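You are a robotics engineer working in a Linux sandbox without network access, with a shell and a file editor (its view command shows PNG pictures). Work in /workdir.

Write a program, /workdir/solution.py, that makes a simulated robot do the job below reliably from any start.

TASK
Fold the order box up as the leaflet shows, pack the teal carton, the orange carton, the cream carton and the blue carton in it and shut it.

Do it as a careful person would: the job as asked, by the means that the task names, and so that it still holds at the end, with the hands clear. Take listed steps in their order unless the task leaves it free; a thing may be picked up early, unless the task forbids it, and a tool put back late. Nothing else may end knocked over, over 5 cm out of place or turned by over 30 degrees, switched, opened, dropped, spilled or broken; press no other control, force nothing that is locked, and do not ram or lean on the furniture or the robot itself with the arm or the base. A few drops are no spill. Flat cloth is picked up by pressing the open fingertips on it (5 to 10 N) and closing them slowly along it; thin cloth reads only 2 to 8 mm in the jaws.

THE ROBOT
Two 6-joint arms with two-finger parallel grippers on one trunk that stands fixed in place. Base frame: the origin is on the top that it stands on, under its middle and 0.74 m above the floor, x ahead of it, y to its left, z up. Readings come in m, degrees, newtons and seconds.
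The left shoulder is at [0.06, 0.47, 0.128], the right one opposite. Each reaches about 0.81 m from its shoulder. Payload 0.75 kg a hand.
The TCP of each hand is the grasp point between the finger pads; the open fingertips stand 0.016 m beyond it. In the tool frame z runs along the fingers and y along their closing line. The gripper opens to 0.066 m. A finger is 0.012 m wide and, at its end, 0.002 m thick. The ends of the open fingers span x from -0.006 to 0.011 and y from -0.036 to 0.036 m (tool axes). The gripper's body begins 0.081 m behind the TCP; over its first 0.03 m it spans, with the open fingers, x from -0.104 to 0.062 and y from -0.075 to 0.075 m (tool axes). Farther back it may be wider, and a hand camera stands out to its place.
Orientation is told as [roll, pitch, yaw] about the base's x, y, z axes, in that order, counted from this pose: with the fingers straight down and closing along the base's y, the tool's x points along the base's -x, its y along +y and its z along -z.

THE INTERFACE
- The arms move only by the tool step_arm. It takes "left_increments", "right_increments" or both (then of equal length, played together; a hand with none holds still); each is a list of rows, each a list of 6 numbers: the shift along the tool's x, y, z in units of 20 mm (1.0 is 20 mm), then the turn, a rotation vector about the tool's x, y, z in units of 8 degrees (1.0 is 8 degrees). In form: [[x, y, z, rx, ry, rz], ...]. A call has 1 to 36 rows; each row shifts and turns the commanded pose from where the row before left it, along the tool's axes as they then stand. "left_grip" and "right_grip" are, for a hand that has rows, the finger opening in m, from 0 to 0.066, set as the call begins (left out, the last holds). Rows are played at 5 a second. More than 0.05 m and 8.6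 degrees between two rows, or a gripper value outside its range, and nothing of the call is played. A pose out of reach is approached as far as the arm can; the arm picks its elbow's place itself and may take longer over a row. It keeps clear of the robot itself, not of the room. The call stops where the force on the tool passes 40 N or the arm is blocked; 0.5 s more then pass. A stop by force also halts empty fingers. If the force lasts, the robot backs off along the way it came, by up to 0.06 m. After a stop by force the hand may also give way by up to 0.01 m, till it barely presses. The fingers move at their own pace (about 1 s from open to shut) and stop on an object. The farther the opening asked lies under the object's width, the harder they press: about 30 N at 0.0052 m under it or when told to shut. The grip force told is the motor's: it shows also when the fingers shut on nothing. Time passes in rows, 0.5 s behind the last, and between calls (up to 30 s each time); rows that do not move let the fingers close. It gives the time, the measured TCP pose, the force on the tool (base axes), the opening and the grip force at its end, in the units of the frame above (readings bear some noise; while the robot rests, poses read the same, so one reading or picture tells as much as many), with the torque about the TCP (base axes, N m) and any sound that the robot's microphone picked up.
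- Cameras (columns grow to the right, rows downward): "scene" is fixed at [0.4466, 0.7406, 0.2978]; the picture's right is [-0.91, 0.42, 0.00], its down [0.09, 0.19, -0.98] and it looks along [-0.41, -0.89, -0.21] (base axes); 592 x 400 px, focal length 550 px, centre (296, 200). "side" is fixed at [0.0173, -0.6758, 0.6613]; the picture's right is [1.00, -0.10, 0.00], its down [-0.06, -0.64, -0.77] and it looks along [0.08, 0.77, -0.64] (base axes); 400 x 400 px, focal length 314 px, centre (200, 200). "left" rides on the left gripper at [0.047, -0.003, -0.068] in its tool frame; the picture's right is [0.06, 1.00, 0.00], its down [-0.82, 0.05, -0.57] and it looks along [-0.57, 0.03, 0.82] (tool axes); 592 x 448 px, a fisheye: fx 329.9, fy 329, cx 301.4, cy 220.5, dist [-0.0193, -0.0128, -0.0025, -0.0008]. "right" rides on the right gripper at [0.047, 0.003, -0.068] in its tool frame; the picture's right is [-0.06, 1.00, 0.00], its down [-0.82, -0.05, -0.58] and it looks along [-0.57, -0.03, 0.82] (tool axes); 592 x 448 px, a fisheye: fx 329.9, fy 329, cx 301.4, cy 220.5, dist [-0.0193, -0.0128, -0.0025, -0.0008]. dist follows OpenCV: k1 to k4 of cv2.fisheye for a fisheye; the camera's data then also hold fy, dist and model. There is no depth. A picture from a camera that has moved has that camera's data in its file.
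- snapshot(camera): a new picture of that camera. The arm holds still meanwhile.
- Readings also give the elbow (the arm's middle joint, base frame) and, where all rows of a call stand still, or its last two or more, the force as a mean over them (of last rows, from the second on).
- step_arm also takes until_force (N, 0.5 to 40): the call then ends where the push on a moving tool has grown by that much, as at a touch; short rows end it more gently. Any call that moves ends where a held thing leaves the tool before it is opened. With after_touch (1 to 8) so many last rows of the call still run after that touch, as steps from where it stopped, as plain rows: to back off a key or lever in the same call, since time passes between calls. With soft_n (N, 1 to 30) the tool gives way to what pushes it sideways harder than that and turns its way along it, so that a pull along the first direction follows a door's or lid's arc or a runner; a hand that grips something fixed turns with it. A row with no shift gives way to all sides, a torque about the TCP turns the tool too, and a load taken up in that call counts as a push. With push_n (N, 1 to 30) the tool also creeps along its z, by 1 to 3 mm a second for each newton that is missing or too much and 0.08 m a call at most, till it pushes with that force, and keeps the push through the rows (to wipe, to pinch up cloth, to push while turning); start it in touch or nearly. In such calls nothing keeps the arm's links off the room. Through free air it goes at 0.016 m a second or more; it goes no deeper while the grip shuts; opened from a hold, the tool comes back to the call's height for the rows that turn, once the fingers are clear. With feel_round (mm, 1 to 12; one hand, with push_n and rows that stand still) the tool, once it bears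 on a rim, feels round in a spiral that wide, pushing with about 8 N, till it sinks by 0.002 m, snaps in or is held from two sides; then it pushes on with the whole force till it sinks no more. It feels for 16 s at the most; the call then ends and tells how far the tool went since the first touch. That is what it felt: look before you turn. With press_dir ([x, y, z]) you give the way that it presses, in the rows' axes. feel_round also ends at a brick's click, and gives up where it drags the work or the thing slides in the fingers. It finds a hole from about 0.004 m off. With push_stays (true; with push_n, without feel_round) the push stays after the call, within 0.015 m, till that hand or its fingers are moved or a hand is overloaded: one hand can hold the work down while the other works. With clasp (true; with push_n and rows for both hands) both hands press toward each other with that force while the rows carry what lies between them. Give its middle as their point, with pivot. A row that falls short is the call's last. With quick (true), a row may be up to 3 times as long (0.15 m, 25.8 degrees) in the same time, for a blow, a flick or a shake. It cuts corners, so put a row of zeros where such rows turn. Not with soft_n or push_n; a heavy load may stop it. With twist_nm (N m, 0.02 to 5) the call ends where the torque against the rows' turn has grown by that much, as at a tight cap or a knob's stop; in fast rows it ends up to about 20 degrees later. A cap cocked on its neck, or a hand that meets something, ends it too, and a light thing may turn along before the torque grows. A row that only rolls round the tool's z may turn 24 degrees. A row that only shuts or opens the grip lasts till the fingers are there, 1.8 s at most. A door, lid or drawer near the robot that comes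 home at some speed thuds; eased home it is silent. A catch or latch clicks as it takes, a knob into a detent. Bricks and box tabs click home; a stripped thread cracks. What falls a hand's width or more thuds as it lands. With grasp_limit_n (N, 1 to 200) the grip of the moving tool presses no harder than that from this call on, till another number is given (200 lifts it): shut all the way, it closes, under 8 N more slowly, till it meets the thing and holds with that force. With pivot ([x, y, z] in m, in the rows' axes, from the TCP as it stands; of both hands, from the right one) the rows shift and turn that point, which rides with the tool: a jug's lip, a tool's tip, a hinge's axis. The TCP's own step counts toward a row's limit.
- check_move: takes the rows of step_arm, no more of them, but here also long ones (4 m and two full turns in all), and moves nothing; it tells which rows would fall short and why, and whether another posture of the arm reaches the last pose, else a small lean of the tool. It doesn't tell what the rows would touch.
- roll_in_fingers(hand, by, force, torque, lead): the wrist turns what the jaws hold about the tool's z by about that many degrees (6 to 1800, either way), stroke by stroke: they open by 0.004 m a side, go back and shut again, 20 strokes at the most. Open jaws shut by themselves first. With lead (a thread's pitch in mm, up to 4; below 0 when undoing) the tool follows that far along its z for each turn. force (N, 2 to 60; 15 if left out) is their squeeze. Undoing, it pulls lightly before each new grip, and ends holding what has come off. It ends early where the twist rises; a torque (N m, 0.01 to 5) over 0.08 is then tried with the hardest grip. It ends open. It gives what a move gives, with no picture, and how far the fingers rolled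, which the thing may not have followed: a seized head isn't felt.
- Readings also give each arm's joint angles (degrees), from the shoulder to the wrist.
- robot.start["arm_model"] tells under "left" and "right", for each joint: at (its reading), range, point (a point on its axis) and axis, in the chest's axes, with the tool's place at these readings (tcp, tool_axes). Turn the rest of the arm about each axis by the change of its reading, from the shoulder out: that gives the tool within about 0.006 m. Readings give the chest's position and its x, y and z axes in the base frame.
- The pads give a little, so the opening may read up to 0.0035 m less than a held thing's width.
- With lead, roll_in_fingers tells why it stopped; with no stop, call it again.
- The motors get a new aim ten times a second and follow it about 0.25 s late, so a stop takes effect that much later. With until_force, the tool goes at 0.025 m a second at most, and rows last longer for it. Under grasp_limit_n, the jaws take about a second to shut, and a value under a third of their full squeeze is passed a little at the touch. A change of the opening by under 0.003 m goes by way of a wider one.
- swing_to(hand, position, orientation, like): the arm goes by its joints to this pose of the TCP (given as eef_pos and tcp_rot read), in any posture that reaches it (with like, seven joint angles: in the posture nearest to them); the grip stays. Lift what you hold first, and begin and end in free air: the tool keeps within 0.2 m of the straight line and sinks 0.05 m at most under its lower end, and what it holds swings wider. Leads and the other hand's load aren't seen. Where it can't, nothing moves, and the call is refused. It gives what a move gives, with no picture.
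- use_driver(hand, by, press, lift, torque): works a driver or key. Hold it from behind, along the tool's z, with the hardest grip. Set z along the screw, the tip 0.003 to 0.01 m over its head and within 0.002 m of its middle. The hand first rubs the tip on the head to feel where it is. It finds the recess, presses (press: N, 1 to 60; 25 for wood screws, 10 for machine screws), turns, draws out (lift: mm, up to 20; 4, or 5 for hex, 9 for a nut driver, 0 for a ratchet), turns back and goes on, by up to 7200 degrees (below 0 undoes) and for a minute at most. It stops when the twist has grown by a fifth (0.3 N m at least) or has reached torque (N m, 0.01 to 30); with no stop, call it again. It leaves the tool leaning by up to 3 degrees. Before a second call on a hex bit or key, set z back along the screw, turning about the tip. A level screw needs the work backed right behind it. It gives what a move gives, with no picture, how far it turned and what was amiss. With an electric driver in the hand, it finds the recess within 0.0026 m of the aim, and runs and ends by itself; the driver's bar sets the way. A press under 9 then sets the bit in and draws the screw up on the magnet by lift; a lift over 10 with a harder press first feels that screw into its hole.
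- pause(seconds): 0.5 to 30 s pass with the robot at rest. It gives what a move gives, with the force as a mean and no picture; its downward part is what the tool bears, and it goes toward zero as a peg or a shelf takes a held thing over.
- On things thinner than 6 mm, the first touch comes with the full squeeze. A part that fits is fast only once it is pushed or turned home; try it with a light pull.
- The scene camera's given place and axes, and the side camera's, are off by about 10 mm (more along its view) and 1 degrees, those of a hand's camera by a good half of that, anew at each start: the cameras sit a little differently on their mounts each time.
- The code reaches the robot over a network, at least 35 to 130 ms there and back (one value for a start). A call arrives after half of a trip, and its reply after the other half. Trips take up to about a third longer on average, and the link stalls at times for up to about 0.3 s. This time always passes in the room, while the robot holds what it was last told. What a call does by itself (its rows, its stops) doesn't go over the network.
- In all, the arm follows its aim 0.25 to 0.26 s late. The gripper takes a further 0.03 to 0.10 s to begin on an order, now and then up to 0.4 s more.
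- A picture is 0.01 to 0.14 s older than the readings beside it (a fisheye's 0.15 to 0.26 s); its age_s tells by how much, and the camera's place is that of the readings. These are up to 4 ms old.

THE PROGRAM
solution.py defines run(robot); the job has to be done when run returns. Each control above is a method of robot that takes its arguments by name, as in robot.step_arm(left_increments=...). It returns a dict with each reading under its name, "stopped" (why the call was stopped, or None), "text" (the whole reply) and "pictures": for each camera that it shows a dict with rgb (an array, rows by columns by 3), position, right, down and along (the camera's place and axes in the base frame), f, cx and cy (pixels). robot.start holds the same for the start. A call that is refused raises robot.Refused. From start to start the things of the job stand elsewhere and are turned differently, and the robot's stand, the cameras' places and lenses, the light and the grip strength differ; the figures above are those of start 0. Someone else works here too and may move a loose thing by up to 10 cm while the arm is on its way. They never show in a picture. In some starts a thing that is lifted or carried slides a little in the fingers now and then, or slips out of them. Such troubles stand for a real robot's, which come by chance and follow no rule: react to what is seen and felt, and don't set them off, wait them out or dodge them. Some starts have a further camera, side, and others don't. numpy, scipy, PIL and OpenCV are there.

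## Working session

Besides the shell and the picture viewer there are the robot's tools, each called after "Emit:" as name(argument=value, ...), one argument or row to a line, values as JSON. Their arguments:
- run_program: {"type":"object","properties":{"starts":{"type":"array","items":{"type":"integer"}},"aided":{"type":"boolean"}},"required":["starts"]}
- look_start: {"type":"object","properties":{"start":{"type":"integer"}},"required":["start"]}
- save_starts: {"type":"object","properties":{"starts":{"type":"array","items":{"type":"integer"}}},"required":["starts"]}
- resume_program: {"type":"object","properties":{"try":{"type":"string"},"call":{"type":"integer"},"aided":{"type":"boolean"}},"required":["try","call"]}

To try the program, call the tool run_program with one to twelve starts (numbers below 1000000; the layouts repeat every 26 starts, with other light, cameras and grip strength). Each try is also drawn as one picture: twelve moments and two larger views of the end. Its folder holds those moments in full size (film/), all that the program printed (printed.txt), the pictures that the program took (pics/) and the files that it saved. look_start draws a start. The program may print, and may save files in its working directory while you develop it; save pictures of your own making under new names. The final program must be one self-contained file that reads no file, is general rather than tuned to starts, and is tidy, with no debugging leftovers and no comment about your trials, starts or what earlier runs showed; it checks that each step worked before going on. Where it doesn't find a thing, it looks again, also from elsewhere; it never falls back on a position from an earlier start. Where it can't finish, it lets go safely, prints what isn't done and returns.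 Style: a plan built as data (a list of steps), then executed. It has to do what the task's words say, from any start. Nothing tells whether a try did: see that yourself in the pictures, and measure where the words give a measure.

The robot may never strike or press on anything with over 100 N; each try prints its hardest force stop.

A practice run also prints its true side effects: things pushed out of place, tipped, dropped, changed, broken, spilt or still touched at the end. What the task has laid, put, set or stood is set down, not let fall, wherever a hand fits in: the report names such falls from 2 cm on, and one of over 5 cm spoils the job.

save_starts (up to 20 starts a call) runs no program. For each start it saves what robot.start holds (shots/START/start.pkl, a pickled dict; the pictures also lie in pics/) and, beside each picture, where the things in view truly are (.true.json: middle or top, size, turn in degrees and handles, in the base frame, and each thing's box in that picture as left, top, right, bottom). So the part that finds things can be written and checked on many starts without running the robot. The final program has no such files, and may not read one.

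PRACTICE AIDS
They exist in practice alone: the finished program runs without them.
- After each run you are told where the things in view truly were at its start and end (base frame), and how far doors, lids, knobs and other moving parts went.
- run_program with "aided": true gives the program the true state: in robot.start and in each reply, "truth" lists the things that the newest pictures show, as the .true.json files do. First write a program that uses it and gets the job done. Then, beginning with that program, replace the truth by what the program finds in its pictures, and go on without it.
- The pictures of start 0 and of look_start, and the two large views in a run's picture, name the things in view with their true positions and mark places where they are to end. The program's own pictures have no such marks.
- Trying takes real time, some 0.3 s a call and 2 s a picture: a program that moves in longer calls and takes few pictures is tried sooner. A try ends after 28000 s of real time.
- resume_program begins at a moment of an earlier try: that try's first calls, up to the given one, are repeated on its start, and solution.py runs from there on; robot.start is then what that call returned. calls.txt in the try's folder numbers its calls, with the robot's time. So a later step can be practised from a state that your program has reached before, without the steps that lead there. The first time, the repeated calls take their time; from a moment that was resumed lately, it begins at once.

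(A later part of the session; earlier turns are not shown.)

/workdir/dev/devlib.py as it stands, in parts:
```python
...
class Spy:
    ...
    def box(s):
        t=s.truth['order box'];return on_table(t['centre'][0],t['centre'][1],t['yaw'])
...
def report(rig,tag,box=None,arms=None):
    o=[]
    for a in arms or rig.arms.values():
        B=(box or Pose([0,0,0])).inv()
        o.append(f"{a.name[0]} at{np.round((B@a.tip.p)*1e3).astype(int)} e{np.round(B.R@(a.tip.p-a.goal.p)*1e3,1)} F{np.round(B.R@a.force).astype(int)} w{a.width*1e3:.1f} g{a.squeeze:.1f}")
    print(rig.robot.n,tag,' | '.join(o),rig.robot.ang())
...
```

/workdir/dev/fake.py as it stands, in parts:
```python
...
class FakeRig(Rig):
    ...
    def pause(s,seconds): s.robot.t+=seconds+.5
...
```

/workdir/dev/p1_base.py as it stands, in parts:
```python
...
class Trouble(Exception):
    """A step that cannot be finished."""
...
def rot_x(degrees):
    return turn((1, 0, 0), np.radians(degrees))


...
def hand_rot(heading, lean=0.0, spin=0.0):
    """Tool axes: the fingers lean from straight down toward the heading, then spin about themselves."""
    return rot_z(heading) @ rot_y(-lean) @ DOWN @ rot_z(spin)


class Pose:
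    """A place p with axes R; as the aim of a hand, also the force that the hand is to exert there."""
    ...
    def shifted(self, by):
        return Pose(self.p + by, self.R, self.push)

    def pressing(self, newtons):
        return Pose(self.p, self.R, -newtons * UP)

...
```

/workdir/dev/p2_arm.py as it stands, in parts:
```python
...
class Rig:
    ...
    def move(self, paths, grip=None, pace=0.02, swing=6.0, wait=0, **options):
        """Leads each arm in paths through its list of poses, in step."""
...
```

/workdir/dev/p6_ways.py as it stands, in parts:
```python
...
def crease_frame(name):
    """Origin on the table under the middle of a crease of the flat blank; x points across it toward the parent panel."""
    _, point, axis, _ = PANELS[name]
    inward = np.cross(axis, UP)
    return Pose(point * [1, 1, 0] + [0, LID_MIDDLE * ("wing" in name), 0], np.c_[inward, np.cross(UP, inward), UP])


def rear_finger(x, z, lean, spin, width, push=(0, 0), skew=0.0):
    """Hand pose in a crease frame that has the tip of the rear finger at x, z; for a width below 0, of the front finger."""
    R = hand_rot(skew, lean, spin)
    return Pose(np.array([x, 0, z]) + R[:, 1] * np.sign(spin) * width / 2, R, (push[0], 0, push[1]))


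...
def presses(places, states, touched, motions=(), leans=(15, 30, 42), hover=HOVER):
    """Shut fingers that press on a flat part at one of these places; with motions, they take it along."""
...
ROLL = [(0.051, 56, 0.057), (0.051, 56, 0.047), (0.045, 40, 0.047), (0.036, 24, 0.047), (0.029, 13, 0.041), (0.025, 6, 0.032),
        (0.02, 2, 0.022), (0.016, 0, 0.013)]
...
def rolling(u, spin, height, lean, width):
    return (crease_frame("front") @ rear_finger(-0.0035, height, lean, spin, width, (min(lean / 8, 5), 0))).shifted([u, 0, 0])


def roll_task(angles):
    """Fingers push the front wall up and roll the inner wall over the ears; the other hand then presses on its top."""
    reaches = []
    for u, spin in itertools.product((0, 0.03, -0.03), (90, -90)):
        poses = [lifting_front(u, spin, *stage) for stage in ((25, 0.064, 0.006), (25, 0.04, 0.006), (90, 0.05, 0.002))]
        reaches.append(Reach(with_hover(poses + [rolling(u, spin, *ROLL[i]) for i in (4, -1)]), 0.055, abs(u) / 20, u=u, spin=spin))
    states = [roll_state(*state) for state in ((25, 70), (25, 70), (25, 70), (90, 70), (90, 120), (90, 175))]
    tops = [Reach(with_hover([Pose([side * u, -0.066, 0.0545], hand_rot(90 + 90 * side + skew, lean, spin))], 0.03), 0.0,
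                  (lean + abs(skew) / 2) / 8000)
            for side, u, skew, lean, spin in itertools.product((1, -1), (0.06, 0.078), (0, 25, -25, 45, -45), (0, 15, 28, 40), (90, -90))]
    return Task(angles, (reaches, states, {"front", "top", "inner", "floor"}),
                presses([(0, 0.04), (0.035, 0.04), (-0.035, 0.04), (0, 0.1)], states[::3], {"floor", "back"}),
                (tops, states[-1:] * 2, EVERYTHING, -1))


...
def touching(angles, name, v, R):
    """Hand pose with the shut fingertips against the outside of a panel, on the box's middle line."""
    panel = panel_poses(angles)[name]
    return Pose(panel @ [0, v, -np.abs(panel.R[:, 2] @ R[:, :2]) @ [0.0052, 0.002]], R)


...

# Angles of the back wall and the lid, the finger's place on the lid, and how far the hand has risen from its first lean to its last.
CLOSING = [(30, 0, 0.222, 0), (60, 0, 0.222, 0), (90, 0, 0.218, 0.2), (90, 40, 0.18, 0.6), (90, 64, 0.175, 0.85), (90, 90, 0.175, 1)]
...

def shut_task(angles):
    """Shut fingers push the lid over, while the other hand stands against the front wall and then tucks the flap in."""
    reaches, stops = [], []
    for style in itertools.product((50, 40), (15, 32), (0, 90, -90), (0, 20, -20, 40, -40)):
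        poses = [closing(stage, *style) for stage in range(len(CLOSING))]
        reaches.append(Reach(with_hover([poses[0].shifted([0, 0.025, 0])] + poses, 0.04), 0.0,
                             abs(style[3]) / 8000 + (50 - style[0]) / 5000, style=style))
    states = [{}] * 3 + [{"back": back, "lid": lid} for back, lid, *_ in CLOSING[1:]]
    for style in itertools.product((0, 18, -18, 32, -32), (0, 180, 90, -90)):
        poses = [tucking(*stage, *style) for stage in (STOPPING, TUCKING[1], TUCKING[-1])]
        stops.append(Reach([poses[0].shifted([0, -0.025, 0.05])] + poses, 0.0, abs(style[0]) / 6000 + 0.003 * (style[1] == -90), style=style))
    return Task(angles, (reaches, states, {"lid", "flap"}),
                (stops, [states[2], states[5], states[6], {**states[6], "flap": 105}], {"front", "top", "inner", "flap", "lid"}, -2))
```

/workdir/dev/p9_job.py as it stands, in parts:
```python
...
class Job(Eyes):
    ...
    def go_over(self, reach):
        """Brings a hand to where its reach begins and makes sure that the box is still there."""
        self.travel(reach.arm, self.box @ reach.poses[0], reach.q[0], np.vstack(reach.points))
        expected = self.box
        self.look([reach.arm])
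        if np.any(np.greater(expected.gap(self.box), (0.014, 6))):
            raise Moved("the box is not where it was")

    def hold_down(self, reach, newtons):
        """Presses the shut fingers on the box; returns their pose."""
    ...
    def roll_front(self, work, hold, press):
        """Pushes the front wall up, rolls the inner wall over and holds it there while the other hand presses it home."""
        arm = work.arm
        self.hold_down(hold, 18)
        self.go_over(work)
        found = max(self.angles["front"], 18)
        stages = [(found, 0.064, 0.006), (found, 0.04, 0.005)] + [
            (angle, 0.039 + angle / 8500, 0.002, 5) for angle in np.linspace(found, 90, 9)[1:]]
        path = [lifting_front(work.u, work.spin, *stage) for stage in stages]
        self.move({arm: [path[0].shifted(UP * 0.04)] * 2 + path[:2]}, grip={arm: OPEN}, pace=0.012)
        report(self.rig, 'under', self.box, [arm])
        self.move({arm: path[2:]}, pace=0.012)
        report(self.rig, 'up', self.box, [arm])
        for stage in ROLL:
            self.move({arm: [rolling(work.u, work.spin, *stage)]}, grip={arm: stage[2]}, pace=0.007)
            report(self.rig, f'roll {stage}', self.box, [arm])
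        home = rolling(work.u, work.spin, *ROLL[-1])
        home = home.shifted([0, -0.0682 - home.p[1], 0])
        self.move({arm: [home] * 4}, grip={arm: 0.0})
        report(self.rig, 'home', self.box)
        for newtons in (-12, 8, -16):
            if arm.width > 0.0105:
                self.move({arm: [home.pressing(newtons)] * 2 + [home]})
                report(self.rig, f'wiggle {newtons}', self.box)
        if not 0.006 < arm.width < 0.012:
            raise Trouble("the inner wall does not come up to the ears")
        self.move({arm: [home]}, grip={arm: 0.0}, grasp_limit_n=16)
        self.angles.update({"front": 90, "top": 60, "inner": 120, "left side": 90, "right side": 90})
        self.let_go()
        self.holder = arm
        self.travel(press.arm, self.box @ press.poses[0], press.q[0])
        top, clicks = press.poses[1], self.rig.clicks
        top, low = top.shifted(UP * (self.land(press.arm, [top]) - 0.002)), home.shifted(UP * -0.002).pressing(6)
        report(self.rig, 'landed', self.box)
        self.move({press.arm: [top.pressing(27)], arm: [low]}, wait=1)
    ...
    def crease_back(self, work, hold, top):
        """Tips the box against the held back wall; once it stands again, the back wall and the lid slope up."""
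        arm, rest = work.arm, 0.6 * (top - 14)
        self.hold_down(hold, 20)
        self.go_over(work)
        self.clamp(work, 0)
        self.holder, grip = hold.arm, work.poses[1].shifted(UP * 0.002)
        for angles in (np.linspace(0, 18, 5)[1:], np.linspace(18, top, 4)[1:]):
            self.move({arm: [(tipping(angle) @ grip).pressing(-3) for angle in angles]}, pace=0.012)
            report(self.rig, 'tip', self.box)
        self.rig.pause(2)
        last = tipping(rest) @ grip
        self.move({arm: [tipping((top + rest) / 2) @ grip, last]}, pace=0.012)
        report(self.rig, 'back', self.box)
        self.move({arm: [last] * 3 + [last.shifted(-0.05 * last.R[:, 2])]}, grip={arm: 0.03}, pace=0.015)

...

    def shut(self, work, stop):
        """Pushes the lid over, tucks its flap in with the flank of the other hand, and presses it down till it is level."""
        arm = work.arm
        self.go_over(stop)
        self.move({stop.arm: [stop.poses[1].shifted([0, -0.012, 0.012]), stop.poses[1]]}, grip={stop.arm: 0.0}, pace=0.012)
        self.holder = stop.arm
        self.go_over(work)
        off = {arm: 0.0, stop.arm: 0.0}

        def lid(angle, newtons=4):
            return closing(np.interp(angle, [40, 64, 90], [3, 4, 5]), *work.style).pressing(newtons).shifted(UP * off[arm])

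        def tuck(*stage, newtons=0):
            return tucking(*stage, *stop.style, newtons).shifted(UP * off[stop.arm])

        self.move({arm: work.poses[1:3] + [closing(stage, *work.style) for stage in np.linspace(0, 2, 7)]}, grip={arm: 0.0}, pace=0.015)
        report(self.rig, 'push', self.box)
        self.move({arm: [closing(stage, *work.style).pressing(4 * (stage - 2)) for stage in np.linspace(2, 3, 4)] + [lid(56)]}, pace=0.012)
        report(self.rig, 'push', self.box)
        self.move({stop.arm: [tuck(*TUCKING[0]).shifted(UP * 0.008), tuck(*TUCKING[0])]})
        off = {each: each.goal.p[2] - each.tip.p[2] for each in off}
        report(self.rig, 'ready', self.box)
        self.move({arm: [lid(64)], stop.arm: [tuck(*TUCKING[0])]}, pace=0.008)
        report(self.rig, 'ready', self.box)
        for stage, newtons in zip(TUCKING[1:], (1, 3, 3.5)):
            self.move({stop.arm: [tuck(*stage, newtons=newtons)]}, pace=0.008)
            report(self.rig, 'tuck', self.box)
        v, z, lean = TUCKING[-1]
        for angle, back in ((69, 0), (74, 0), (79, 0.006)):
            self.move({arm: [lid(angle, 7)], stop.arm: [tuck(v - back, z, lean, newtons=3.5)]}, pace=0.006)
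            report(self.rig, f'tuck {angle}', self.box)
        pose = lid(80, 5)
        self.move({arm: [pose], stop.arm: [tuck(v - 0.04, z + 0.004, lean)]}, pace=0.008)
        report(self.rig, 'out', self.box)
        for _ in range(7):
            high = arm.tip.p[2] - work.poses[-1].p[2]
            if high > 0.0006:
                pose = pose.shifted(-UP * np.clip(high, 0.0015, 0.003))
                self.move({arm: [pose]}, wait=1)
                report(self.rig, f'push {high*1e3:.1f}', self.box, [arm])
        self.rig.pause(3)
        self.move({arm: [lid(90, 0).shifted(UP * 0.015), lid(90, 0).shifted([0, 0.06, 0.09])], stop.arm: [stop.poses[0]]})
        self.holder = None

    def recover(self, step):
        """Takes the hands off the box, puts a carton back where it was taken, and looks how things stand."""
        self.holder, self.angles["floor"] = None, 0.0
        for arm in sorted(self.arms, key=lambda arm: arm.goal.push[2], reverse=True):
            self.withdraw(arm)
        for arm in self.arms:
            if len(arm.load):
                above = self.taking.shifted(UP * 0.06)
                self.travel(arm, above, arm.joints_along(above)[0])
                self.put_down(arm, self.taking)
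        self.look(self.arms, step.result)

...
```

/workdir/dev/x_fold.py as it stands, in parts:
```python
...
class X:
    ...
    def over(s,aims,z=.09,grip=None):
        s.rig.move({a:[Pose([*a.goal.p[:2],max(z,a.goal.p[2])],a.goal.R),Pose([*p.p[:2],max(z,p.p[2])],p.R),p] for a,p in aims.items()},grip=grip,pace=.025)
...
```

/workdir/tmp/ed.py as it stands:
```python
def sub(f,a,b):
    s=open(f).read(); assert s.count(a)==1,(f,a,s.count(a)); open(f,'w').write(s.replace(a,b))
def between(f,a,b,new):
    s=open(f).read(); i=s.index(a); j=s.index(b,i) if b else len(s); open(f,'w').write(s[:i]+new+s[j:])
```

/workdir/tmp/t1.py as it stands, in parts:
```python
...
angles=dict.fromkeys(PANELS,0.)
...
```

```bash
cd /workdir; mkdir -p old/c12; cp dev/p*_*.py dev/devlib.py old/c12/; cat dev/p5_room.py; cat tmp/t1.py
```

```text
# ---------------------------------------------------------------- room to move

def shell(low, high, heights, top_low=None, top_high=None):
    """Points on a tapered block of the hand; mm, across the fingertip frame and up from the fingertips."""
    sizes = np.r_[np.subtract(high, low), heights[1] - heights[0]]
    parts = np.stack(np.meshgrid(*(np.linspace(0, 1, int(size / 19) + 2) for size in sizes)), axis=-1).reshape(-1, 3)
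    parts = parts[(parts % 1 == 0).any(axis=1)]
    a, b = (foot + np.subtract(top or foot, foot) * parts[:, 2:] for foot, top in ((low, top_low), (high, top_high)))
    return np.c_[a + (b - a) * parts[:, :2], -heights[0] - sizes[2] * parts[:, 2]] / 1000


FINGER = np.vstack([shell((-8, 0.5), (7, 4.5), (7, 65), (-32, 6), (23, 27)), shell((-32, 6), (23, 27), (77, 90), (-22, 8), (15, 27))])
BODY = np.vstack([shell((-30, -75), (16, 75), (90, 117)), shell((-45, -16), (28, 16), (132, 150)),
                  shell((-127, -27), (-45, 27), (110, 157)), shell((15, -11), (60, 11), (80, 110)),
                  [(0.04 * np.cos(a), 0.04 * np.sin(a), -h) for a in np.arange(0, 6.2, 0.63) for h in np.arange(0.165, 0.25, 0.02)]])
FINGERS = 2 * len(FINGER)
MAST = [((0, 0, 0), (0, 0, 0.08), 0.046), ((0, 0, 0.09), (-0.2, 0, 0.59), 0.022)]
FEET = [(Pose([0.06, 0.4425 * side, 0]), np.array([-0.117, -0.101, -1]), np.array([0.117, 0.101, 0.1])) for side in (1, -1)]
ROOMY, TIGHT = 0.02, 0.004


def hand_points(width):
    """Points on the fingers, then on the hand's body, in the fingertip frame."""
    finger = FINGER + [0, width / 2, 0]
    return np.vstack([finger, finger * [1, -1, 1], BODY])


def arm_points(arm, q, tip, width):
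    _, axes, joints = arm.chain(q)
    ring = 0.046 * np.array([turn(axes[3], angle) @ axes[2] for angle in np.arange(0, 6, 0.45)])
    forearm = joints[2] + np.arange(0, 1.1, 0.06)[:, None, None] * (joints[4] - joints[2]) + ring
    return np.vstack([tip @ hand_points(width), tip @ arm.load, forearm.reshape(-1, 3)])


def gaps_to_rod(points, a, b, radius):
    along, off = np.subtract(b, a), points - a
    return np.linalg.norm(off - np.clip(off @ along / (along @ along), 0, 1)[..., None] * along, axis=-1) - radius


def gaps_to_block(points, pose, low, high):
    inside = (points - pose.p) @ pose.R
    off = np.maximum(np.maximum(low - inside, inside - high), 0)
    return np.sqrt(np.einsum("...i,...i", off, off))


def gap_between(points, others):
    return min(cKDTree(others).query(points, distance_upper_bound=2 * ROOMY)[0].min(), 2 * ROOMY)


def panel_blocks(box, angles):
    return {name: (box @ pose, np.r_[PANELS[name][3].min(axis=0), 0], np.r_[PANELS[name][3].max(axis=0), CARD])
            for name, pose in panel_poses(angles).items()}


def box_points(angles):
    """Points round all panels, in the box frame."""
    return np.vstack([pose @ np.linspace([*a, CARD / 2], [*b, CARD / 2], int(np.linalg.norm(b - a) / 0.025) + 1, endpoint=False)
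                      for name, pose in panel_poses(angles).items() for a, b in zip(PANELS[name][3], np.roll(PANELS[name][3], -1, 0))])


class Room:
    """The distance from any place to what stands round the box, and the stretch of x in which the table is."""
    CELL, LOW, HIGH = 0.004, np.array([-0.34, -0.62, 0.0]), np.array([0.7, 0.62, 0.32])

    def __init__(self, blocks, table):
        self.blocks, self.tray, self.table = blocks, blocks[0][0], table
        xs, ys, zs = (np.arange(a, b, self.CELL) for a, b in zip(self.LOW, self.HIGH))
        self.field = np.empty((len(xs), len(ys), len(zs)), np.float32)
        for field, x in zip(self.field, xs):
            points = np.stack(np.broadcast_arrays(x, ys[:, None], zs), axis=-1)
            mast = [np.where(points[..., 2] > 0.014, gaps_to_rod(points, *rod), 1) for rod in MAST]  # flat card slides under it
            field[:] = np.min(mast + [gaps_to_block(points, *foot) for foot in FEET]
                              + [2 * gaps_to_block(points, *block) for block in blocks], axis=0)

    def gaps(self, points, frame=Pose([0, 0, 0])):
        """Distances at points that are given in a frame."""
        cells = points.reshape(-1, 3) @ np.float32(frame.R.T / self.CELL) + np.float32((frame.p - self.LOW) / self.CELL + 0.5)
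        return self.field.take(np.ravel_multi_index(cells.astype(int).T, self.field.shape, mode="clip")).reshape(points.shape[:-1])

    def for_box(self, box, points, borne):
        """Room round the box's points; 0 unless the table bears certain others."""
        x = (box @ borne)[:, 0]
        return self.gaps(points, box).min() if self.table[0] < x.min() and x.max() < self.table[1] else 0.0


class Reach:
    """One way for a hand to do a job: the fingertip poses that mark it (box frame), the opening and a style."""

    def __init__(self, poses, width, cost=0.0, **style):
        self.poses, self.width, self.cost = poses, width, cost
        self.__dict__.update(style)


class Ways:
    """The reaches that keep clear of the box, which passes through states meanwhile. The fingers may touch some panels.

    A help is given since a certain pose of the working hand. Both hands may have to bear a push in some direction."""

    def __init__(self, angles, push, reaches, states, touched, since=0):
        self.push, self.since = push, since
        P, R = (np.array([[getattr(pose, part) for pose in reach.poses] for reach in reaches]) for part in "pR")
        points = np.array([hand_points(reach.width) for reach in reaches])[:, None] @ R.swapaxes(2, 3) + P[:, :, None]
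        room = np.minimum(ROOMY, points[:, :, FINGERS:, 2].min(axis=(1, 2)))
        for i, state in enumerate(states):
            for name, block in panel_blocks(Pose([0, 0, 0]), {**angles, **state}).items():
                gaps = gaps_to_block(points[:, min(i, P.shape[1] - 1)], *block)
                room = np.minimum(room, 2 * gaps[:, FINGERS:].min(axis=1))
                if name not in touched:
                    room = np.minimum(room, (1.2 if "side" in name else 4) * gaps[:, :FINGERS].min(axis=1))
        keep = room > TIGHT
        self.reaches, self.room, self.P, self.R = [r for r, k in zip(reaches, keep) if k], room[keep], P[keep], R[keep]
        self.points, self.cost = points[keep].astype(np.float32), np.array([reach.cost for reach in self.reaches])

    def rate(self, arm, box, room, wanted=True):
        """The least room of each reach, in m; a degree to a joint's limit counts as a millimetre."""
        lever = np.abs((box @ self.P[:, 1] - arm.shoulder) @ np.cross(UP, box.R @ self.push))  # the first joint is the softest
        least = np.where(wanted, np.minimum(self.room, (0.47 - lever) / 7), 0)
        use = least > TIGHT
        least[use] = np.minimum(least[use], arm.postures(box @ self.P[use], box.R @ self.R[use])[1] / 1000)
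        use = least > TIGHT
        least[use] = np.minimum(least[use], room.gaps(self.points[use], box).min(axis=(1, 2), initial=1))
        return least

    def take(self, number, arm, box):
        """A reach as an arm would do it; None if the robot's own guard round its feet would stop it."""
        reach = copy.copy(self.reaches[number])
        reach.arm, tips = arm, [box @ pose for pose in reach.poses]
        reach.q = arm.joints_along(*tips)
        reach.points = [arm_points(arm, q, tip, reach.width) for q, tip in zip(reach.q, tips)]
        as_read = np.vstack([arm.chain(q - arm.errors[:6])[0] @ (TIP + hand_points(reach.width)) for q in reach.q])
        return reach if min(gaps_to_block(as_read, *foot).min() for foot in FEET) > 0.002 else None


class Task:
    """The ways of a working hand, and those of the other hand for each help that it gives, for the box with certain angles."""

    def __init__(self, angles, work, *helps, borne=(), hands=HANDS, push=(0, 0, 0), fetching=False):
        self.work, *self.helps = (Ways(angles, push, *ways) for ways in (work, *helps))
        self.hands, self.fetching, self.apart = hands, fetching, {}
        self.swept = np.unique(np.vstack([box_points({**angles, **state}) for state in work[1]]).round(4), axis=0).astype(np.float32)
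        self.borne = np.array([(u, v, 0) for u, v in [*borne, *itertools.product((-0.08, 0.08), (-0.055, 0.055))]])

    def room_between(self, number, ways):
        """Room between one working reach and each helping one."""
        if (number, ways) not in self.apart:
            tree = cKDTree(self.work.points[number, ways.since:].reshape(-1, 3))
            self.apart[number, ways] = 1.5 * (tree.query(ways.points[:, :3], distance_upper_bound=0.022)[0].min(axis=(1, 2)) - 0.008)
        return self.apart[number, ways]

    def options(self, arms, box, room, fussy, count):
        """Some of the best choices: (merit, room, working arm, its reach's number, other arm, its best numbers for each help)."""
        found = []
        for arm, other in (arms, arms[::-1]):
            works = self.work.rate(arm, box, room, arm.name in self.hands)
            numbers = [i for i in np.argsort(fussy * self.work.cost - works) if works[i] > TIGHT][:count]
            rates = [ways.rate(other, box, room, np.any([self.room_between(i, ways) > TIGHT for i in numbers], axis=0))
                     for ways in self.helps if numbers]
            for i in numbers:
                least, cost, ranks = works[i], self.work.cost[i], []
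                for ways, rate in zip(self.helps, rates):
                    rooms = np.minimum(np.minimum(rate, self.room_between(i, ways)), works[i])
                    order = np.argsort(np.where(rooms > TIGHT, fussy * ways.cost - rooms, 1))[:count]
                    least, cost = min(least, rooms[order[0]]), cost + ways.cost[order[0]]
                    ranks.append(order[rooms[order] > TIGHT])
                if least > TIGHT:
                    found.append((least - fussy * cost, least, arm, i, other, ranks))
        return sorted(found, key=lambda choice: -choice[0])

    def room_at(self, arms, box, room):
        """How much room the task has with the box at a place."""
        round_box = room.for_box(box, self.swept, self.borne)
        if self.fetching:  # the hand has to get at the tray, and from there to the box without climbing over the lid
            high, extent = box @ self.swept[self.swept[:, 2] > 0.06], np.array([0.105, 0.125, 1])
            round_box = min(round_box, gaps_to_block(high, room.tray, -extent, extent).min(),
                            0.01 + gaps_to_rod(high * [1, 1, 0], box.p, room.tray.p, 0).min() / 5)
        found = round_box > TIGHT and self.options(arms, box, room, 0.25, 4)
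        return min(found[0][1], round_box) if found else 0.0

    def choose(self, arms, box, room):
        """The working reach and the helping ones."""
        for _, least, arm, i, other, ranks in self.options(arms, box, room, 1.0, 12):
            chosen = [self.work.take(i, arm, box)]
            for ways, numbers in zip(self.helps, ranks):
                helps = (ways.take(j, other, box) for j in numbers if chosen[0])
                chosen.append(next((reach for reach in helps if reach and
                                    gap_between(np.vstack(chosen[0].points[ways.since:]), np.vstack(reach.points)) > 0.01), None))
            if all(chosen):
                chosen[0].room = least
                return chosen
        raise Trouble("there is no room for the hands")


# The box has to be moved about for the hands to get at it. Its stations lie on a grid of x, y and yaw; costs are in seconds.
STATIONS = np.arange(-0.06, 0.39, 0.02), np.arange(-0.28, 0.29, 0.02), np.arange(-180.0, 180, 10)
NEIGHBOURS = [(step, 0.5 * np.linalg.norm(step)) for step in itertools.product((-1, 0, 1), repeat=3) if any(step)]
MOVE_COST = 14.0


def station(cell):
    return on_table(*(axis[i] for axis, i in zip(STATIONS, cell)))


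def cell_of(box):
    (xs, ys, yaws), (x, y, _) = STATIONS, box.p
    return np.abs(xs[1:-1] - x).argmin() + 1, np.abs(ys[1:-1] - y).argmin() + 1, np.abs(wrap(yaws - box.yaw)).argmin()


def over_stations(measure):
    shape = [len(axis) for axis in STATIONS]
    values = np.zeros(shape)
    values[1:-1, 1:-1] = np.reshape([measure(station((i + 1, j + 1, k))) for i, j, k in np.ndindex(*np.add(shape, [-2, -2, 0]))],
                                    np.add(shape, [-2, -2, 0]))
    return values


def cramp_cost(room):
    return np.where(room > TIGHT, 70 * (1 - np.minimum(room / ROOMY, 1)) ** 2, np.inf)


class Chart:
    """Where to have the box for a task, so that it and all later ones cost the least."""

    def __init__(self, task, angles, arms, room, later):
        self.task, self.later = task, later.copy()
        self.points, self.borne = box_points(angles).astype(np.float32), task.borne[-4:]
        self.there = cramp_cost(over_stations(lambda box: task.room_at(arms, box, room))) + later
        self.toll = np.interp(over_stations(lambda box: room.for_box(box, self.points, self.borne)), [0, 0.005, 0.012, 0.024], [400, 30, 1, 0])
        self.toll[[0, -1]] = self.toll[:, [0, -1]] = np.inf
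        self.effort = 1 if angles["left side"] > 50 else 3  # the flat blank is harder to move
        self.spread()

    def spread(self):
        """Works out the cost from each station on, with and without moving the box first."""
        self.moving, before = self.there, None
        while not np.array_equal(self.moving, before):
            before = self.moving
            via = np.min([np.roll(before, step, (0, 1, 2)) + self.effort * price for step, price in NEIGHBOURS], axis=0)
            self.moving = np.minimum(self.there, via + self.toll)
        self.total = np.minimum(self.there, self.moving + self.effort * MOVE_COST)

    def avoid(self, box):
        """Makes a place at which the task has failed, and those round it, dear."""
        cells = np.ix_(*(np.arange(i - 1, i + 2) % size for i, size in zip(cell_of(box), self.there.shape)))
        self.there[cells] += 300
        self.later[cells] += 300
        self.spread()

    def route(self, box):
        """The stations that lead from the box's place to the best one."""
        cells = [cell_of(box)]
        while self.moving[cells[-1]] < self.there[cells[-1]]:
            options = [(tuple(np.add(cells[-1], step) % self.there.shape), price) for step, price in NEIGHBOURS]
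            cells.append(min(options, key=lambda option: self.moving[option[0]] + self.effort * option[1])[0])
        return [station(cell) for cell in cells[1:] or cells]
import sys; sys.path.insert(0,'/workdir/dev')
from devlib import *
angles=dict.fromkeys(PANELS,0.)
for st in make_plan('left'):
    t=st.task(angles,**st.settings)
    print(st.words,[(len(w.reaches),int((w.room>.012).sum())) for w in (t.work,*t.helps)])
    angles={**angles,**st.result}
```

```bash
cd /workdir; sed -n '/^## 597/,$p' runs/056_start0/printed.txt | cut -c1-250 | head -40; sed -n '/^## 519/,$p' runs/056_start1/printed.txt | cut -c1-250 | head -20
```

```text
## 597 t=1008 cpu=120 shut the lid box [0.219, -0.072, 0.002] -159.0 t0 rfe=90 iw=101 wt=78 fw=90 rs=89? lfe=90 rbe=90? ls=89? bw=52 lbe=90? llw=93 l=52 lf=38 rlw=94
   use room 20 r c0 [  0 230  71] z[ 0.  -0.8 -0.6] x[-0.   0.6 -0.8] q5 44 || l c5 [  0 -78  35] z[-0.5  0.6 -0.6] x[ 0.8  0.4 -0.4] q5 49
605 push l at[  0 -78  35] e[ 0.5 -0.5 -0.3] F[-2 -5  4] w0.0 g23.1 | r at[  0  78 150] e[0.  1.6 2. ] F[ 7  3 -1] w0.0 g19.9 box [0.219, -0.072, 0.002] -159.0 t0 rfe=90 iw=101 wt=78 fw=90 rs=89 lfe=90 rbe=86? ls=89? bw=52? lbe=87? llw=93 l=52 lf=38 
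  !! 606 ['stopped in row 10 (right hand): the force on the tool passed its limit at 40 N (the readings are from after the stop); the commanded pose is now the measured one']
shut the lid: a move was cut short: stopped in row 10 (right hand): the force on the tool passed its limit at 40 N (the readings are from after the stop); the commanded pose is now the measured one
## 612 t=1026 cpu=120 shut the lid box [0.229, -0.059, 0.002] -152.0 t0 rfe=90 iw=101 wt=78 fw=90 rs=89? lfe=90? rbe=90 ls=89? bw=60 lbe=87? llw=92 l=62 lf=39 rlw=94
   shift [232. -58.] -152 -> [220. -60.] -170 2
   use room 18 l c4 [-70 -68  25] z[ 0.5  0.  -0.9] x[ 0.9 -0.   0.5] q5 71
   use room 20 r c0 [  0 230  71] z[ 0.  -0.8 -0.6] x[-0.   0.6 -0.8] q5 36 || l c3 [  0 -77  35] z[ 0.3  0.7 -0.7] x[ 1.  -0.2  0.2] q5 33
632 push l at[ -1 -76  35] e[-1.1  1.5  0.4] F[ 1 -4  3] w0.0 g20.1 | r at[ -1  77 147] e[-1.4  0.8 -1.3] F[ 5  4 -2] w0.0 g0.1 box [0.221, -0.063, 0.002] -170.0 t0 rfe=90 iw=102 wt=76 fw=90 rs=89? lfe=90 rbe=88? ls=89 bw=51? lbe=87? llw=92 l=52 lf=3
  !! 633 ['stopped in row 10 (right hand): the force on the tool passed its limit at 41 N (the readings are from after the stop); the commanded pose is now the measured one']
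shut the lid: a move was cut short: stopped in row 10 (right hand): the force on the tool passed its limit at 41 N (the readings are from after the stop); the commanded pose is now the measured one
## 639 t=1065 cpu=123 shut the lid box [0.233, -0.056, 0.002] -163.0 t0 rfe=90? iw=103 wt=76 fw=90 rs=89? lfe=90 rbe=93 ls=89? bw=60 lbe=87? llw=92 l=62 lf=39 rlw=94
   shift [236. -55.] -163 -> [ 220. -100.] -160 2
   use room 19 l c6 [-70 -68  25] z[ 0.7  0.  -0.7] x[-0.7  0.  -0.7] q5 87
   shift [242. -76.] -161 -> [ 220. -100.] -160 1
   use room 17 l c4 [-70 -68  25] z[ 0.5  0.  -0.9] x[ 0.9 -0.   0.5] q5 82
   shift [231. -94.] -160 -> [ 220. -100.] -160 1
   use room 16 l c4 [-70 -68  25] z[ 0.5  0.  -0.9] x[ 0.9 -0.   0.5] q5 82
   shift [231. -94.] -160 -> [ 220. -100.] -160 1
   use room 16 l c4 [-70 -68  25] z[ 0.5  0.  -0.9] x[ 0.9 -0.   0.5] q5 82
   shift [230. -94.] -159 -> [ 220. -100.] -160 1
   use room 19 l c6 [-70 -69  25] z[ 0.7  0.  -0.7] x[-0.7  0.  -0.7] q5 85
   shift [232. -95.] -158 -> [ 220. -100.] -160 1
   use room 19 l c6 [-70 -69  25] z[ 0.7  0.  -0.7] x[ 0.7 -0.   0.7] q5 84
shut the lid: the box is not where it was
## 701 t=1140 cpu=124 shut the lid box [0.233, -0.093, 0.002] -176.0 t0 rfe=90? iw=98 wt=62 fw=88? rs=89? lfe=89 rbe=88? ls=88 bw=76 lbe=88 llw=91 l=58 lf=32 rlw=91
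   shift [236. -92.] -176 -> [ 200. -100.] -180 2
   use room 4 r c4 [-70 -69  25] z[ 0.5  0.  -0.9] x[ 0.9 -0.   0.5] q5 94
   shift [ 211. -103.] -178 -> [ 200. -100.] -180 1
   use room 20 r c3 [-97  35  28] z[ 0.  -0.5 -0.9] x[ 0.   0.9 -0.5] q5 36
shut the lid: the right arm finds no free way
## 722 t=1169 cpu=129 shut the lid box [0.208, -0.103, 0.002] -178.0 t0 rfe=90 iw=98 wt=62 fw=88 rs=89? lfe=89 rbe=88? ls=88 bw=50? lbe=86 llw=91 l=51 lf=32 rlw=91?
   shift [ 211. -103.] -178 -> [ 220. -100.] -160 2
   use room 20 r c3 [-97  35  28] z[ 0.  -0.5 -0.9] x[ 0.   0.9 -0.5] q5 39
shut the lid: the right arm finds no free way
## 729 t=1176 cpu=130 shut the lid box [0.208, -0.103, 0.002] -178.0 t0 rfe=90 iw=98 wt=62 fw=88 rs=89? lfe=89 rbe=88? ls=88 bw=50? lbe=86 llw=91 l=51 lf=32 rlw=91?
STATE 729
GAVE UP it does not work
## 739 t=1191 cpu=130 END box [0.208, -0.103, 0.002] -178.0 t0 rfe=90? iw=98? wt=62? fw=88? rs=89 lfe=89? rbe=86 ls=88 bw=50 lbe=86 llw=91 l=51 lf=32 rlw=91
## 519 t=846 cpu=110 shut the lid box [0.221, -0.081, 0.002] -160.0 t0 lfe=90 ls=90? lbe=89? bw=52 llw=91 fw=90 rfe=90 wt=77 l=54 rs=91? iw=102 lf=-1 rlw=92 rbe=89?
   use room 20 r c0 [  0 230  71] z[ 0.  -0.8 -0.6] x[-0.   0.6 -0.8] q5 43 || l c5 [  0 -78  35] z[-0.5  0.6 -0.6] x[ 0.8  0.4 -0.4] q5 48
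527 push l at[  2 -77  36] e[2.1 0.8 0.8] F[-2 -6  3] w0.0 g25.7 | r at[  1  77 148] e[0.8 0.5 0.3] F[ 8  3 -2] w0.0 g25.8 box [0.221, -0.081, 0.002] -160.0 t0 lfe=90 ls=90? lbe=88? bw=52? llw=91 fw=90 rfe=90 wt=77 l=54 rs=91 iw=102 lf=-1 rlw=92 rbe=
  !! 528 ['stopped in row 10 (right hand): the force on the tool passed its limit at 45 N (the readings are from after the stop); the commanded pose is now the measured one']
shut the lid: a move was cut short: stopped in row 10 (right hand): the force on the tool passed its limit at 45 N (the readings are from after the stop); the commanded pose is now the measured one
## 534 t=864 cpu=110 shut the lid box [0.23, -0.073, 0.002] -153.0 t0 lfe=90? ls=90? lbe=88? bw=58 llw=91 fw=90 rfe=90 wt=77 l=63 rs=91? iw=102 lf=-1 rlw=92 rbe=91
   shift [232. -69.] -152 -> [220. -60.] -170 2
   use room 16 l c4 [-70 -68  25] z[ 0.5  0.  -0.9] x[ 0.9 -0.   0.5] q5 72
   use room 20 r c0 [  0 230  71] z[ 0.  -0.8 -0.6] x[-0.   0.6 -0.8] q5 36 || l c3 [  0 -77  35] z[ 0.3  0.7 -0.7] x[ 1.  -0.2  0.2] q5 33
553 push l at[ -1 -77  36] e[-0.9 -0.2  0.9] F[ 1 -5  4] w0.0 g23.1 | r at[  1  78 148] e[1.1 1.6 0.4] F[ 6  5 -1] w0.0 g0.1 box [0.223, -0.068, 0.002] -170.0 t0 lfe=90 ls=88 lbe=87? bw=59? llw=90 fw=90 rfe=90 wt=75 l=54 rs=90? iw=104 lf=-1 rlw=92 rb
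  !! 554 ['stopped in row 10 (right hand): the force on the tool passed its limit at 43 N (the readings are from after the stop); the commanded pose is now the measured one']
shut the lid: a move was cut short: stopped in row 10 (right hand): the force on the tool passed its limit at 43 N (the readings are from after the stop); the commanded pose is now the measured one
## 560 t=898 cpu=112 shut the lid box [0.235, -0.06, 0.002] -164.0 t0 lfe=90 ls=88? lbe=87? bw=60 llw=90 fw=90 rfe=90 wt=75 l=62 rs=90? iw=104 lf=-1 rlw=91 rbe=88?
   shift [236. -56.] -163 -> [ 220. -100.] -160 2
   use room 19 l c6 [-70 -68  25] z[ 0.7  0.  -0.7] x[-0.7  0.  -0.7] q5 87
   shift [242. -72.] -161 -> [ 220. -100.] -160 1
   use room 18 l c6 [-70 -68  25] z[ 0.7  0.  -0.7] x[-0.7  0.  -0.7] q5 87
   shift [238. -94.] -159 -> [ 220. -100.] -160 1
   use room 17 l c6 [-70 -69  25] z[ 0.7  0.  -0.7] x[-0.7  0.  -0.7] q5 86
   shift [242. -97.] -156 -> [ 220. -100.] -160 1
```

```bash
cd /workdir; cat > tmp/e1.py <<'EOF'
import sys; sys.path.insert(0,'tmp')
from ed import *
W='dev/p6_ways.py';J='dev/p9_job.py'
between(W,'# Angles of the back wall and the lid, the finger','def shut_task','''CLOSING = [(30, 0), (60, 0), (90, 0), (90, 40), (90, 64), (90, 78)]  # angles of the back wall and the lid
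# Place (v, z) of the fingers whose flank stands against the front wall at first and then turns the flap in, and its overhang.
STOPPING = (-0.0745, 0.035, -22)
TUCKING = [(-0.108, 0.066, 16), (-0.09, 0.065, 15), (-0.071, 0.06, 6), (-0.0585, 0.056, 3)]
TAPER = {0: 23, 180: 23, 90: 12, -90: 19}  # of the shut fingers' flank that faces the box, by the hand's spin


def closing(back, lid, first, last, spin, skew):
    """Hand pose with the shut fingertips on the lid; the hand rises from a first lean to a last one as the lid comes over."""
    v, lean = np.interp(back + lid, [60, 130], [0.222, 0.21]), np.interp(back + lid, [60, 165], [first, last])
    return touching({"back": back, "lid": lid}, "lid", v, hand_rot(skew - 90, lean, spin))


def tucking(v, z, overhang, tilt, spin, newtons=0):
    R = rot_x(max(TAPER[spin] - overhang, 5)) @ hand_rot(0, tilt, spin)
    return Pose([0, v - np.abs(R[1, :2]) @ [0.0052, 0.002], z], R, (0, newtons, 0))


''')
sub(W,'''itertools.product((50, 40), (15, 32), (0, 90, -90), (0, 20, -20, 40, -40)):
        poses = [closing(stage, *style) for stage in range(len(CLOSING))]''','''itertools.product((50, 40), (25, 40), (0, 90, -90), (0, 20, -20, 40, -40)):
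        poses = [closing(*stage, *style) for stage in CLOSING]''')
sub(W,'for back, lid, *_ in CLOSING[1:]]','for back, lid in CLOSING[1:]]')
between(J,'    def shut(self','    def recover','''    def shut(self, work, stop):
        """Pushes the lid over, tucks its flap in with the flank of the other hand, and presses it down till it is level."""
        arm, off = work.arm, dict.fromkeys(self.arms, 0.0)

        def lid(angle, newtons=4):
            return closing(90, angle, *work.style).pressing(newtons).shifted(UP * off[arm])

        def tuck(v, z, overhang, newtons=0):
            return tucking(v, z, overhang, *stop.style, newtons).shifted(UP * off[stop.arm])

        def lower(angle, stride, most):
            """Presses the lid down to an angle, unless the hand's lag shows that something is in the way."""
            height, pose = closing(90, angle, *work.style).p[2], self.box.inv() @ arm.goal
            while arm.tip.p[2] > height and arm.tip.p[2] - arm.goal.p[2] < most:
                pose = pose.shifted(-np.clip(arm.tip.p[2] - height, 0.0015, stride) * rot_x(-12)[:, 2] * [1, -1, 1])
                self.move({arm: [pose]}, wait=1)
                report(self.rig, f'push {(arm.tip.p[2] - height)*1e3:.1f}', self.box)
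            return arm.tip.p[2] < height + 0.001

        self.go_over(stop)
        self.move({stop.arm: [stop.poses[1].shifted([0, -0.012, 0.012]), stop.poses[1]]}, grip={stop.arm: 0.0}, pace=0.012)
        self.holder = stop.arm
        self.go_over(work)
        bent = max(self.angles["lid"] - 9, 0)
        rising = [closing(back, bent, *work.style) for back in np.linspace(self.angles["back"] - 14, 90, 7)]
        self.move({arm: [work.poses[1], *rising]}, grip={arm: 0.0}, pace=0.015)
        report(self.rig, 'push', self.box)
        self.move({arm: [lid(angle, angle / 14) for angle in np.linspace(bent, 56, 6)[1:]]}, pace=0.012)
        report(self.rig, 'push', self.box)
        self.move({stop.arm: [tuck(*TUCKING[0]).shifted(UP * 0.008), tuck(*TUCKING[0])]})
        off = {each: each.goal.p[2] - each.tip.p[2] for each in off}
        report(self.rig, 'ready', self.box)
        self.move({arm: [lid(64)], stop.arm: [tuck(*TUCKING[0])]}, pace=0.008)
        report(self.rig, 'ready', self.box)
        self.move({stop.arm: [tuck(*TUCKING[1], 1), tuck(*TUCKING[2], 3)]}, pace=0.008)
        report(self.rig, 'tuck', self.box)
        v, z, overhang = TUCKING[-1]
        for deeper in (0, 0.0025, 0.005):
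            self.move({arm: [lid(64)], stop.arm: [tuck(v + deeper, z, overhang, 4)]}, pace=0.008, wait=1)
            report(self.rig, 'tuck', self.box)
            self.move({arm: [lid(69, 6), lid(75, 7)]}, pace=0.005, wait=1)
            report(self.rig, 'tuck', self.box)
            if lower(78, 0.004, 0.009):
                break
        else:
            raise Trouble("the flap does not go in")
        self.move({arm: [lid(80, 5)], stop.arm: [tuck(v - 0.04, z + 0.004, overhang)]}, pace=0.008)
        report(self.rig, 'out', self.box)
        self.move({arm: [lid(86, 5)]}, pace=0.005, wait=1)
        report(self.rig, 'push', self.box)
        lower(90, 0.003, 0.005)
        self.rig.pause(3)
        self.move({arm: [lid(90, 0).shifted(UP * 0.015), lid(90, 0).shifted([0, 0.06, 0.09])], stop.arm: [stop.poses[0]]})
        self.holder = None

''')
sub(J,'''pose.shifted(-np.clip(arm.tip.p[2] - height, 0.0015, stride) * rot_x(-12)[:, 2] * [1, -1, 1])''','''pose.shifted(-np.clip(arm.tip.p[2] - height, 0.0015, stride) * UP)''')
# roll
sub(W,'''    return (crease_frame("front") @ rear_finger(-0.0035, height, lean, spin, width, (min(lean / 8, 5), 0))).shifted([u, 0, 0])''',
'''    push = min(lean / 8, 5), -np.interp(lean, [0, 13, 24, 40], [6, 4, 3, 0])
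    return (crease_frame("front") @ rear_finger(-0.0035, height, lean, spin, width, push)).shifted([u, 0, 0])''')
sub(W,'presses([(0, 0.04), (0.035, 0.04), (-0.035, 0.04), (0, 0.1)], states[::3], {"floor", "back"})','presses([(u, v) for v in (0.003, 0.016) for u in (0, 0.035, -0.035)], states[::3], {"floor"})')
between(J,'        for stage in ROLL:','        self.move({arm: [home]}, grip={arm: 0.0}, grasp_limit_n=16)','''        sink = 0.0
        for stage in ROLL:
            pose = rolling(work.u, work.spin, *stage)
            self.move({arm: [pose.shifted(-UP * sink)]}, grip={arm: stage[2]}, pace=0.007)
            report(self.rig, f'roll {stage}', self.box, [arm])
            if arm.squeeze > 3.5 and stage[1] > 50 or arm.width > stage[2] + 0.008:
                raise Trouble("the fingers have caught the inner wall's edge")
            sink = np.clip(sink + 0.8 * (arm.tip.p[2] - pose.p[2] - 0.002), 0, 0.016)
        home = pose.shifted([0, -0.0682 - pose.p[1], 0]).pressing(0)
        self.move({arm: [home.shifted(-UP * sink).pressing(6)] * 4}, grip={arm: 0.0})
        report(self.rig, 'home', self.box)
        for newtons in (-12, 8, -16, 8, -16):
            if arm.width > 0.0105:
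                self.move({arm: [home.pressing(newtons)] * 2 + [home]})
                report(self.rig, f'wiggle {newtons}', self.box)
        if not 0.006 < arm.width < 0.012:
            raise Trouble("the inner wall does not come up to the ears")
''')
sub(J,'self.hold_down(hold, 18)','self.hold_down(hold, 20)')
EOF
python3 tmp/e1.py; python3 tmp/t1.py
```

```text
fold the left side up [(28, 28), (592, 506)]
fold the right side up [(28, 28), (534, 430)]
turn the right front ear in [(8, 8), (356, 321)]
turn the right back ear in [(8, 8), (348, 307)]
turn the left back ear in [(8, 8), (338, 299)]
turn the left front ear in [(8, 8), (326, 286)]
bend the front wall up [(4, 4), (417, 307)]
roll the inner wall into its slots [(6, 6), (306, 203), (160, 160)]
crease the back wall [(62, 60), (211, 175)]
fold the flap up [(56, 56), (420, 400)]
fold the left wing up [(28, 28), (510, 475)]
fold the right wing up [(28, 28), (494, 438)]
raise the lid [(20, 20), (37, 6)]
pack the teal carton [(7, 7)]
pack the orange carton [(7, 7)]
pack the cream carton [(7, 7)]
pack the blue carton [(7, 7)]
shut the lid [(60, 52), (20, 18)]
```

```bash
cd /workdir; cat dev/fake.py; (OMP_NUM_THREADS=1 timeout 560 python3 dev/fake.py 0 go > tmp/f0.txt 2>&1 &  OMP_NUM_THREADS=1 timeout 560 python3 dev/fake.py 3 go > tmp/f3.txt 2>&1; wait); for s in 0 3; do grep -A14 '^total' tmp/f$s.txt | grep -E 'total|->\(' ; grep -A14 '^total' runs/056_start$s/printed.txt | grep -E 'total|->\('; tail -5 tmp/f$s.txt | cut -c1-200; done
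```

```text
import sys; sys.path.insert(0,'/workdir/dev')
import devlib; from devlib import *
devlib.report=lambda *a,**k:None
class FakeRobot:
    class Refused(Exception): pass
    def __init__(s,n): s.start=pickle.load(open(f'/workdir/shots/{n}/start.pkl','rb'));s.n=0;s.t=0;s.truth={}
    def ang(s): return ''
class FakeRig(Rig):
    def take(s,r): pass
    def pause(s,seconds): s.robot.t+=seconds+.5
    def sync(s,a): pass
    def settle(s,a,q): a.q=q.copy()
    def play(s,plans,grip,options):
        n=len(next(iter(plans.values())));s.robot.t+=n*.2+.6;s.robot.n+=1;j=s.job
        for a in grip: a.width=.039 if options.get('grasp_limit_n')==18 else .009 if j.step.startswith('roll') and j.holder and .012<a.width<.014 else max(grip[a],0)
        worst={}
        for i in range(n):
            for a,p in plans.items():
                aim=a.chain(p[i][3])[0];d,t=a.command.gap(aim)
                if d>.05 or t>8.6: print('  ?? row too long',d,t)
                if np.abs(p[i][1]-a.q_goal).max()>.35: print('  ?? joint jump',np.degrees(p[i][1]-a.q_goal))
                a.goal,a.q_goal,a.way,a.q_command=p[i];a.q=a.q_goal;a.command=aim;a.squeeze=8
            if i%2 and i<n-1: continue
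            P=[j.points_of(a) for a in j.arms]
            g={'hands':gap_between(*P),'room':min(j.room.gaps(p).min() for p in P)}
            g={'hands':g['hands'],**{f'{a.name}{j.room.gaps(p).argmin()}@{np.round(p[j.room.gaps(p).argmin()],2)}':j.room.gaps(p).min() for a,p in zip(j.arms,P)}}
            for k,v in g.items(): worst[k]=min(worst.get(k,1),v)
        bad={k:round(v*1e3) for k,v in worst.items() if v<.007}
        if bad: print('  ?? gaps',s.robot.n,bad)
    def swing(s,a,tip,q):
        q=a.joints_for(tip,q,a.way);s.robot.t+=1.2+np.abs(q-a.q).max()*.6;s.robot.n+=1
        a.goal,a.q_goal,a.q=tip,q,q;a.command=a.chain(q)[0]
class Dry(Dev):
    def __init__(s,n,layout=None):
        s.n=n;r=FakeRobot(n);s.rig=FakeRig(r);s.rig.job=s;s.arms=list(s.rig.arms.values());s.angles=dict.fromkeys(PANELS,0.);s.holder=None;s.cartons={}
        from layouts import truth
        b=truth(n)['order box'];s.box=on_table(*b['centre'][:2],b['yaw']);way=np.sign(s.box.R[0,1]);s.room=room_for('A' if b['yaw']>0 else 'B',truth(n).get('picking tray'),s.find_leaflet(None,way,None))
        for a in s.arms: t=parking_place(a);s.rig.swing(a,t,a.joints_along(t)[0])
    def look(s,arms,loose=()): s.rig.pause(.5)
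    def save(s): pass
    def find_carton(s,name,arm=None):
        from layouts import truth
        t=truth(s.n)[name+' carton'];return s.cartons.setdefault(name,Pose([*t['centre'][:2],.004],rot_z(t['yaw'])))
    def prise_up(s,name,work,hold,**k):
        s.hold_down(hold,20);s.go_over(work);devlib.print=lambda *a:None;s.prise(work,**k);del devlib.print;s.angles[name]=10
    def say(s,tag): print('##',s.rig.robot.n,tag,f't={s.rig.robot.t:.0f} cpu={time.process_time():.0f}')

if __name__=='__main__':
    j=Dry(int(sys.argv[1]));plan=make_plan("left" if j.box.yaw>0 else "right");charts=make_charts(plan,dict(j.angles),j.arms,j.room);print(sys.argv[1],'charts',time.process_time())
    itinerary(j,plan,charts)
    if len(sys.argv)>2: j.go(plan,charts);j.clear_hands()
    import resource;print('rss',resource.getrusage(0).ru_maxrss>>10)
total 156 
   ->(22,-12,100)n3 toll0/0 flsu:20 frsu:15 trfei:20 trbei:20 
   ->(20,-8,120)n2 toll0/0 tlbei:17 tlfei:20 
   ->(20,-18,40)n8 toll0/0 bfwu:20 
   ->(22,-12,80)n4 toll0/0 riwiis:17 
   ->(4,-18,-70)n15 toll0/0 cbw:20 ffu:20 flwu:20 frwu:20 
   ->(20,0,-150)n11 toll0/0 rl:16 ptc:20 poc:20 pcc:20 pbc:20 sl:20
total 152 
   ->(22,-12,100)n3 toll0/0 flsu:20 frsu:15 trfei:20 trbei:20 
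   ->(20,-8,120)n2 toll0/0 tlbei:17 tlfei:20 
   ->(20,-18,40)n8 toll0/0 bfwu:20 
   ->(20,-18,80)n4 toll0/0 riwiis:20 
   ->(8,-18,-50)n13 toll0/0 cbw:20 ffu:20 flwu:20 frwu:19 
   ->(22,-8,-160)n11 toll0/0 rl:16 ptc:20 poc:20 pcc:20 pbc:20 sl:20
    try: Job.do(s,step,chart)
         ~~~~~~^^^^^^^^^^^^^^
  File "/workdir/dev/p9_job.py", line 437, in do
    raise Trouble("it does not work")
devlib.Trouble: it does not work
total 70 flsu:20 frsu:13 
   ->(20,6,-50)n4 toll0/0 trfei:19 trbei:19 tlbei:17 
   ->(34,0,0)n7 toll0/0 tlfei:19 bfwu:18 riwiis:19 cbw:19 
   ->(34,-8,20)n4 toll0/0 ffu:20 flwu:20 frwu:20 rl:15 ptc:20 poc:20 pcc:20 pbc:20 sl:20
total 72 flsu:20 frsu:8 
   ->(16,4,-70)n1 toll0/0 trfei:20 
   ->(26,4,20)n10 toll0/0 trbei:20 tlbei:20 tlfei:20 bfwu:15 riwiis:20 cbw:20 
   ->(34,-8,60)n6 toll26/0 ffu:18 flwu:20 frwu:18 rl:16 ptc:20 poc:20 pcc:20 pbc:20 sl:20
    try: Job.do(s,step,chart)
         ~~~~~~^^^^^^^^^^^^^^
  File "/workdir/dev/p9_job.py", line 437, in do
    raise Trouble("it does not work")
devlib.Trouble: it does not work
```

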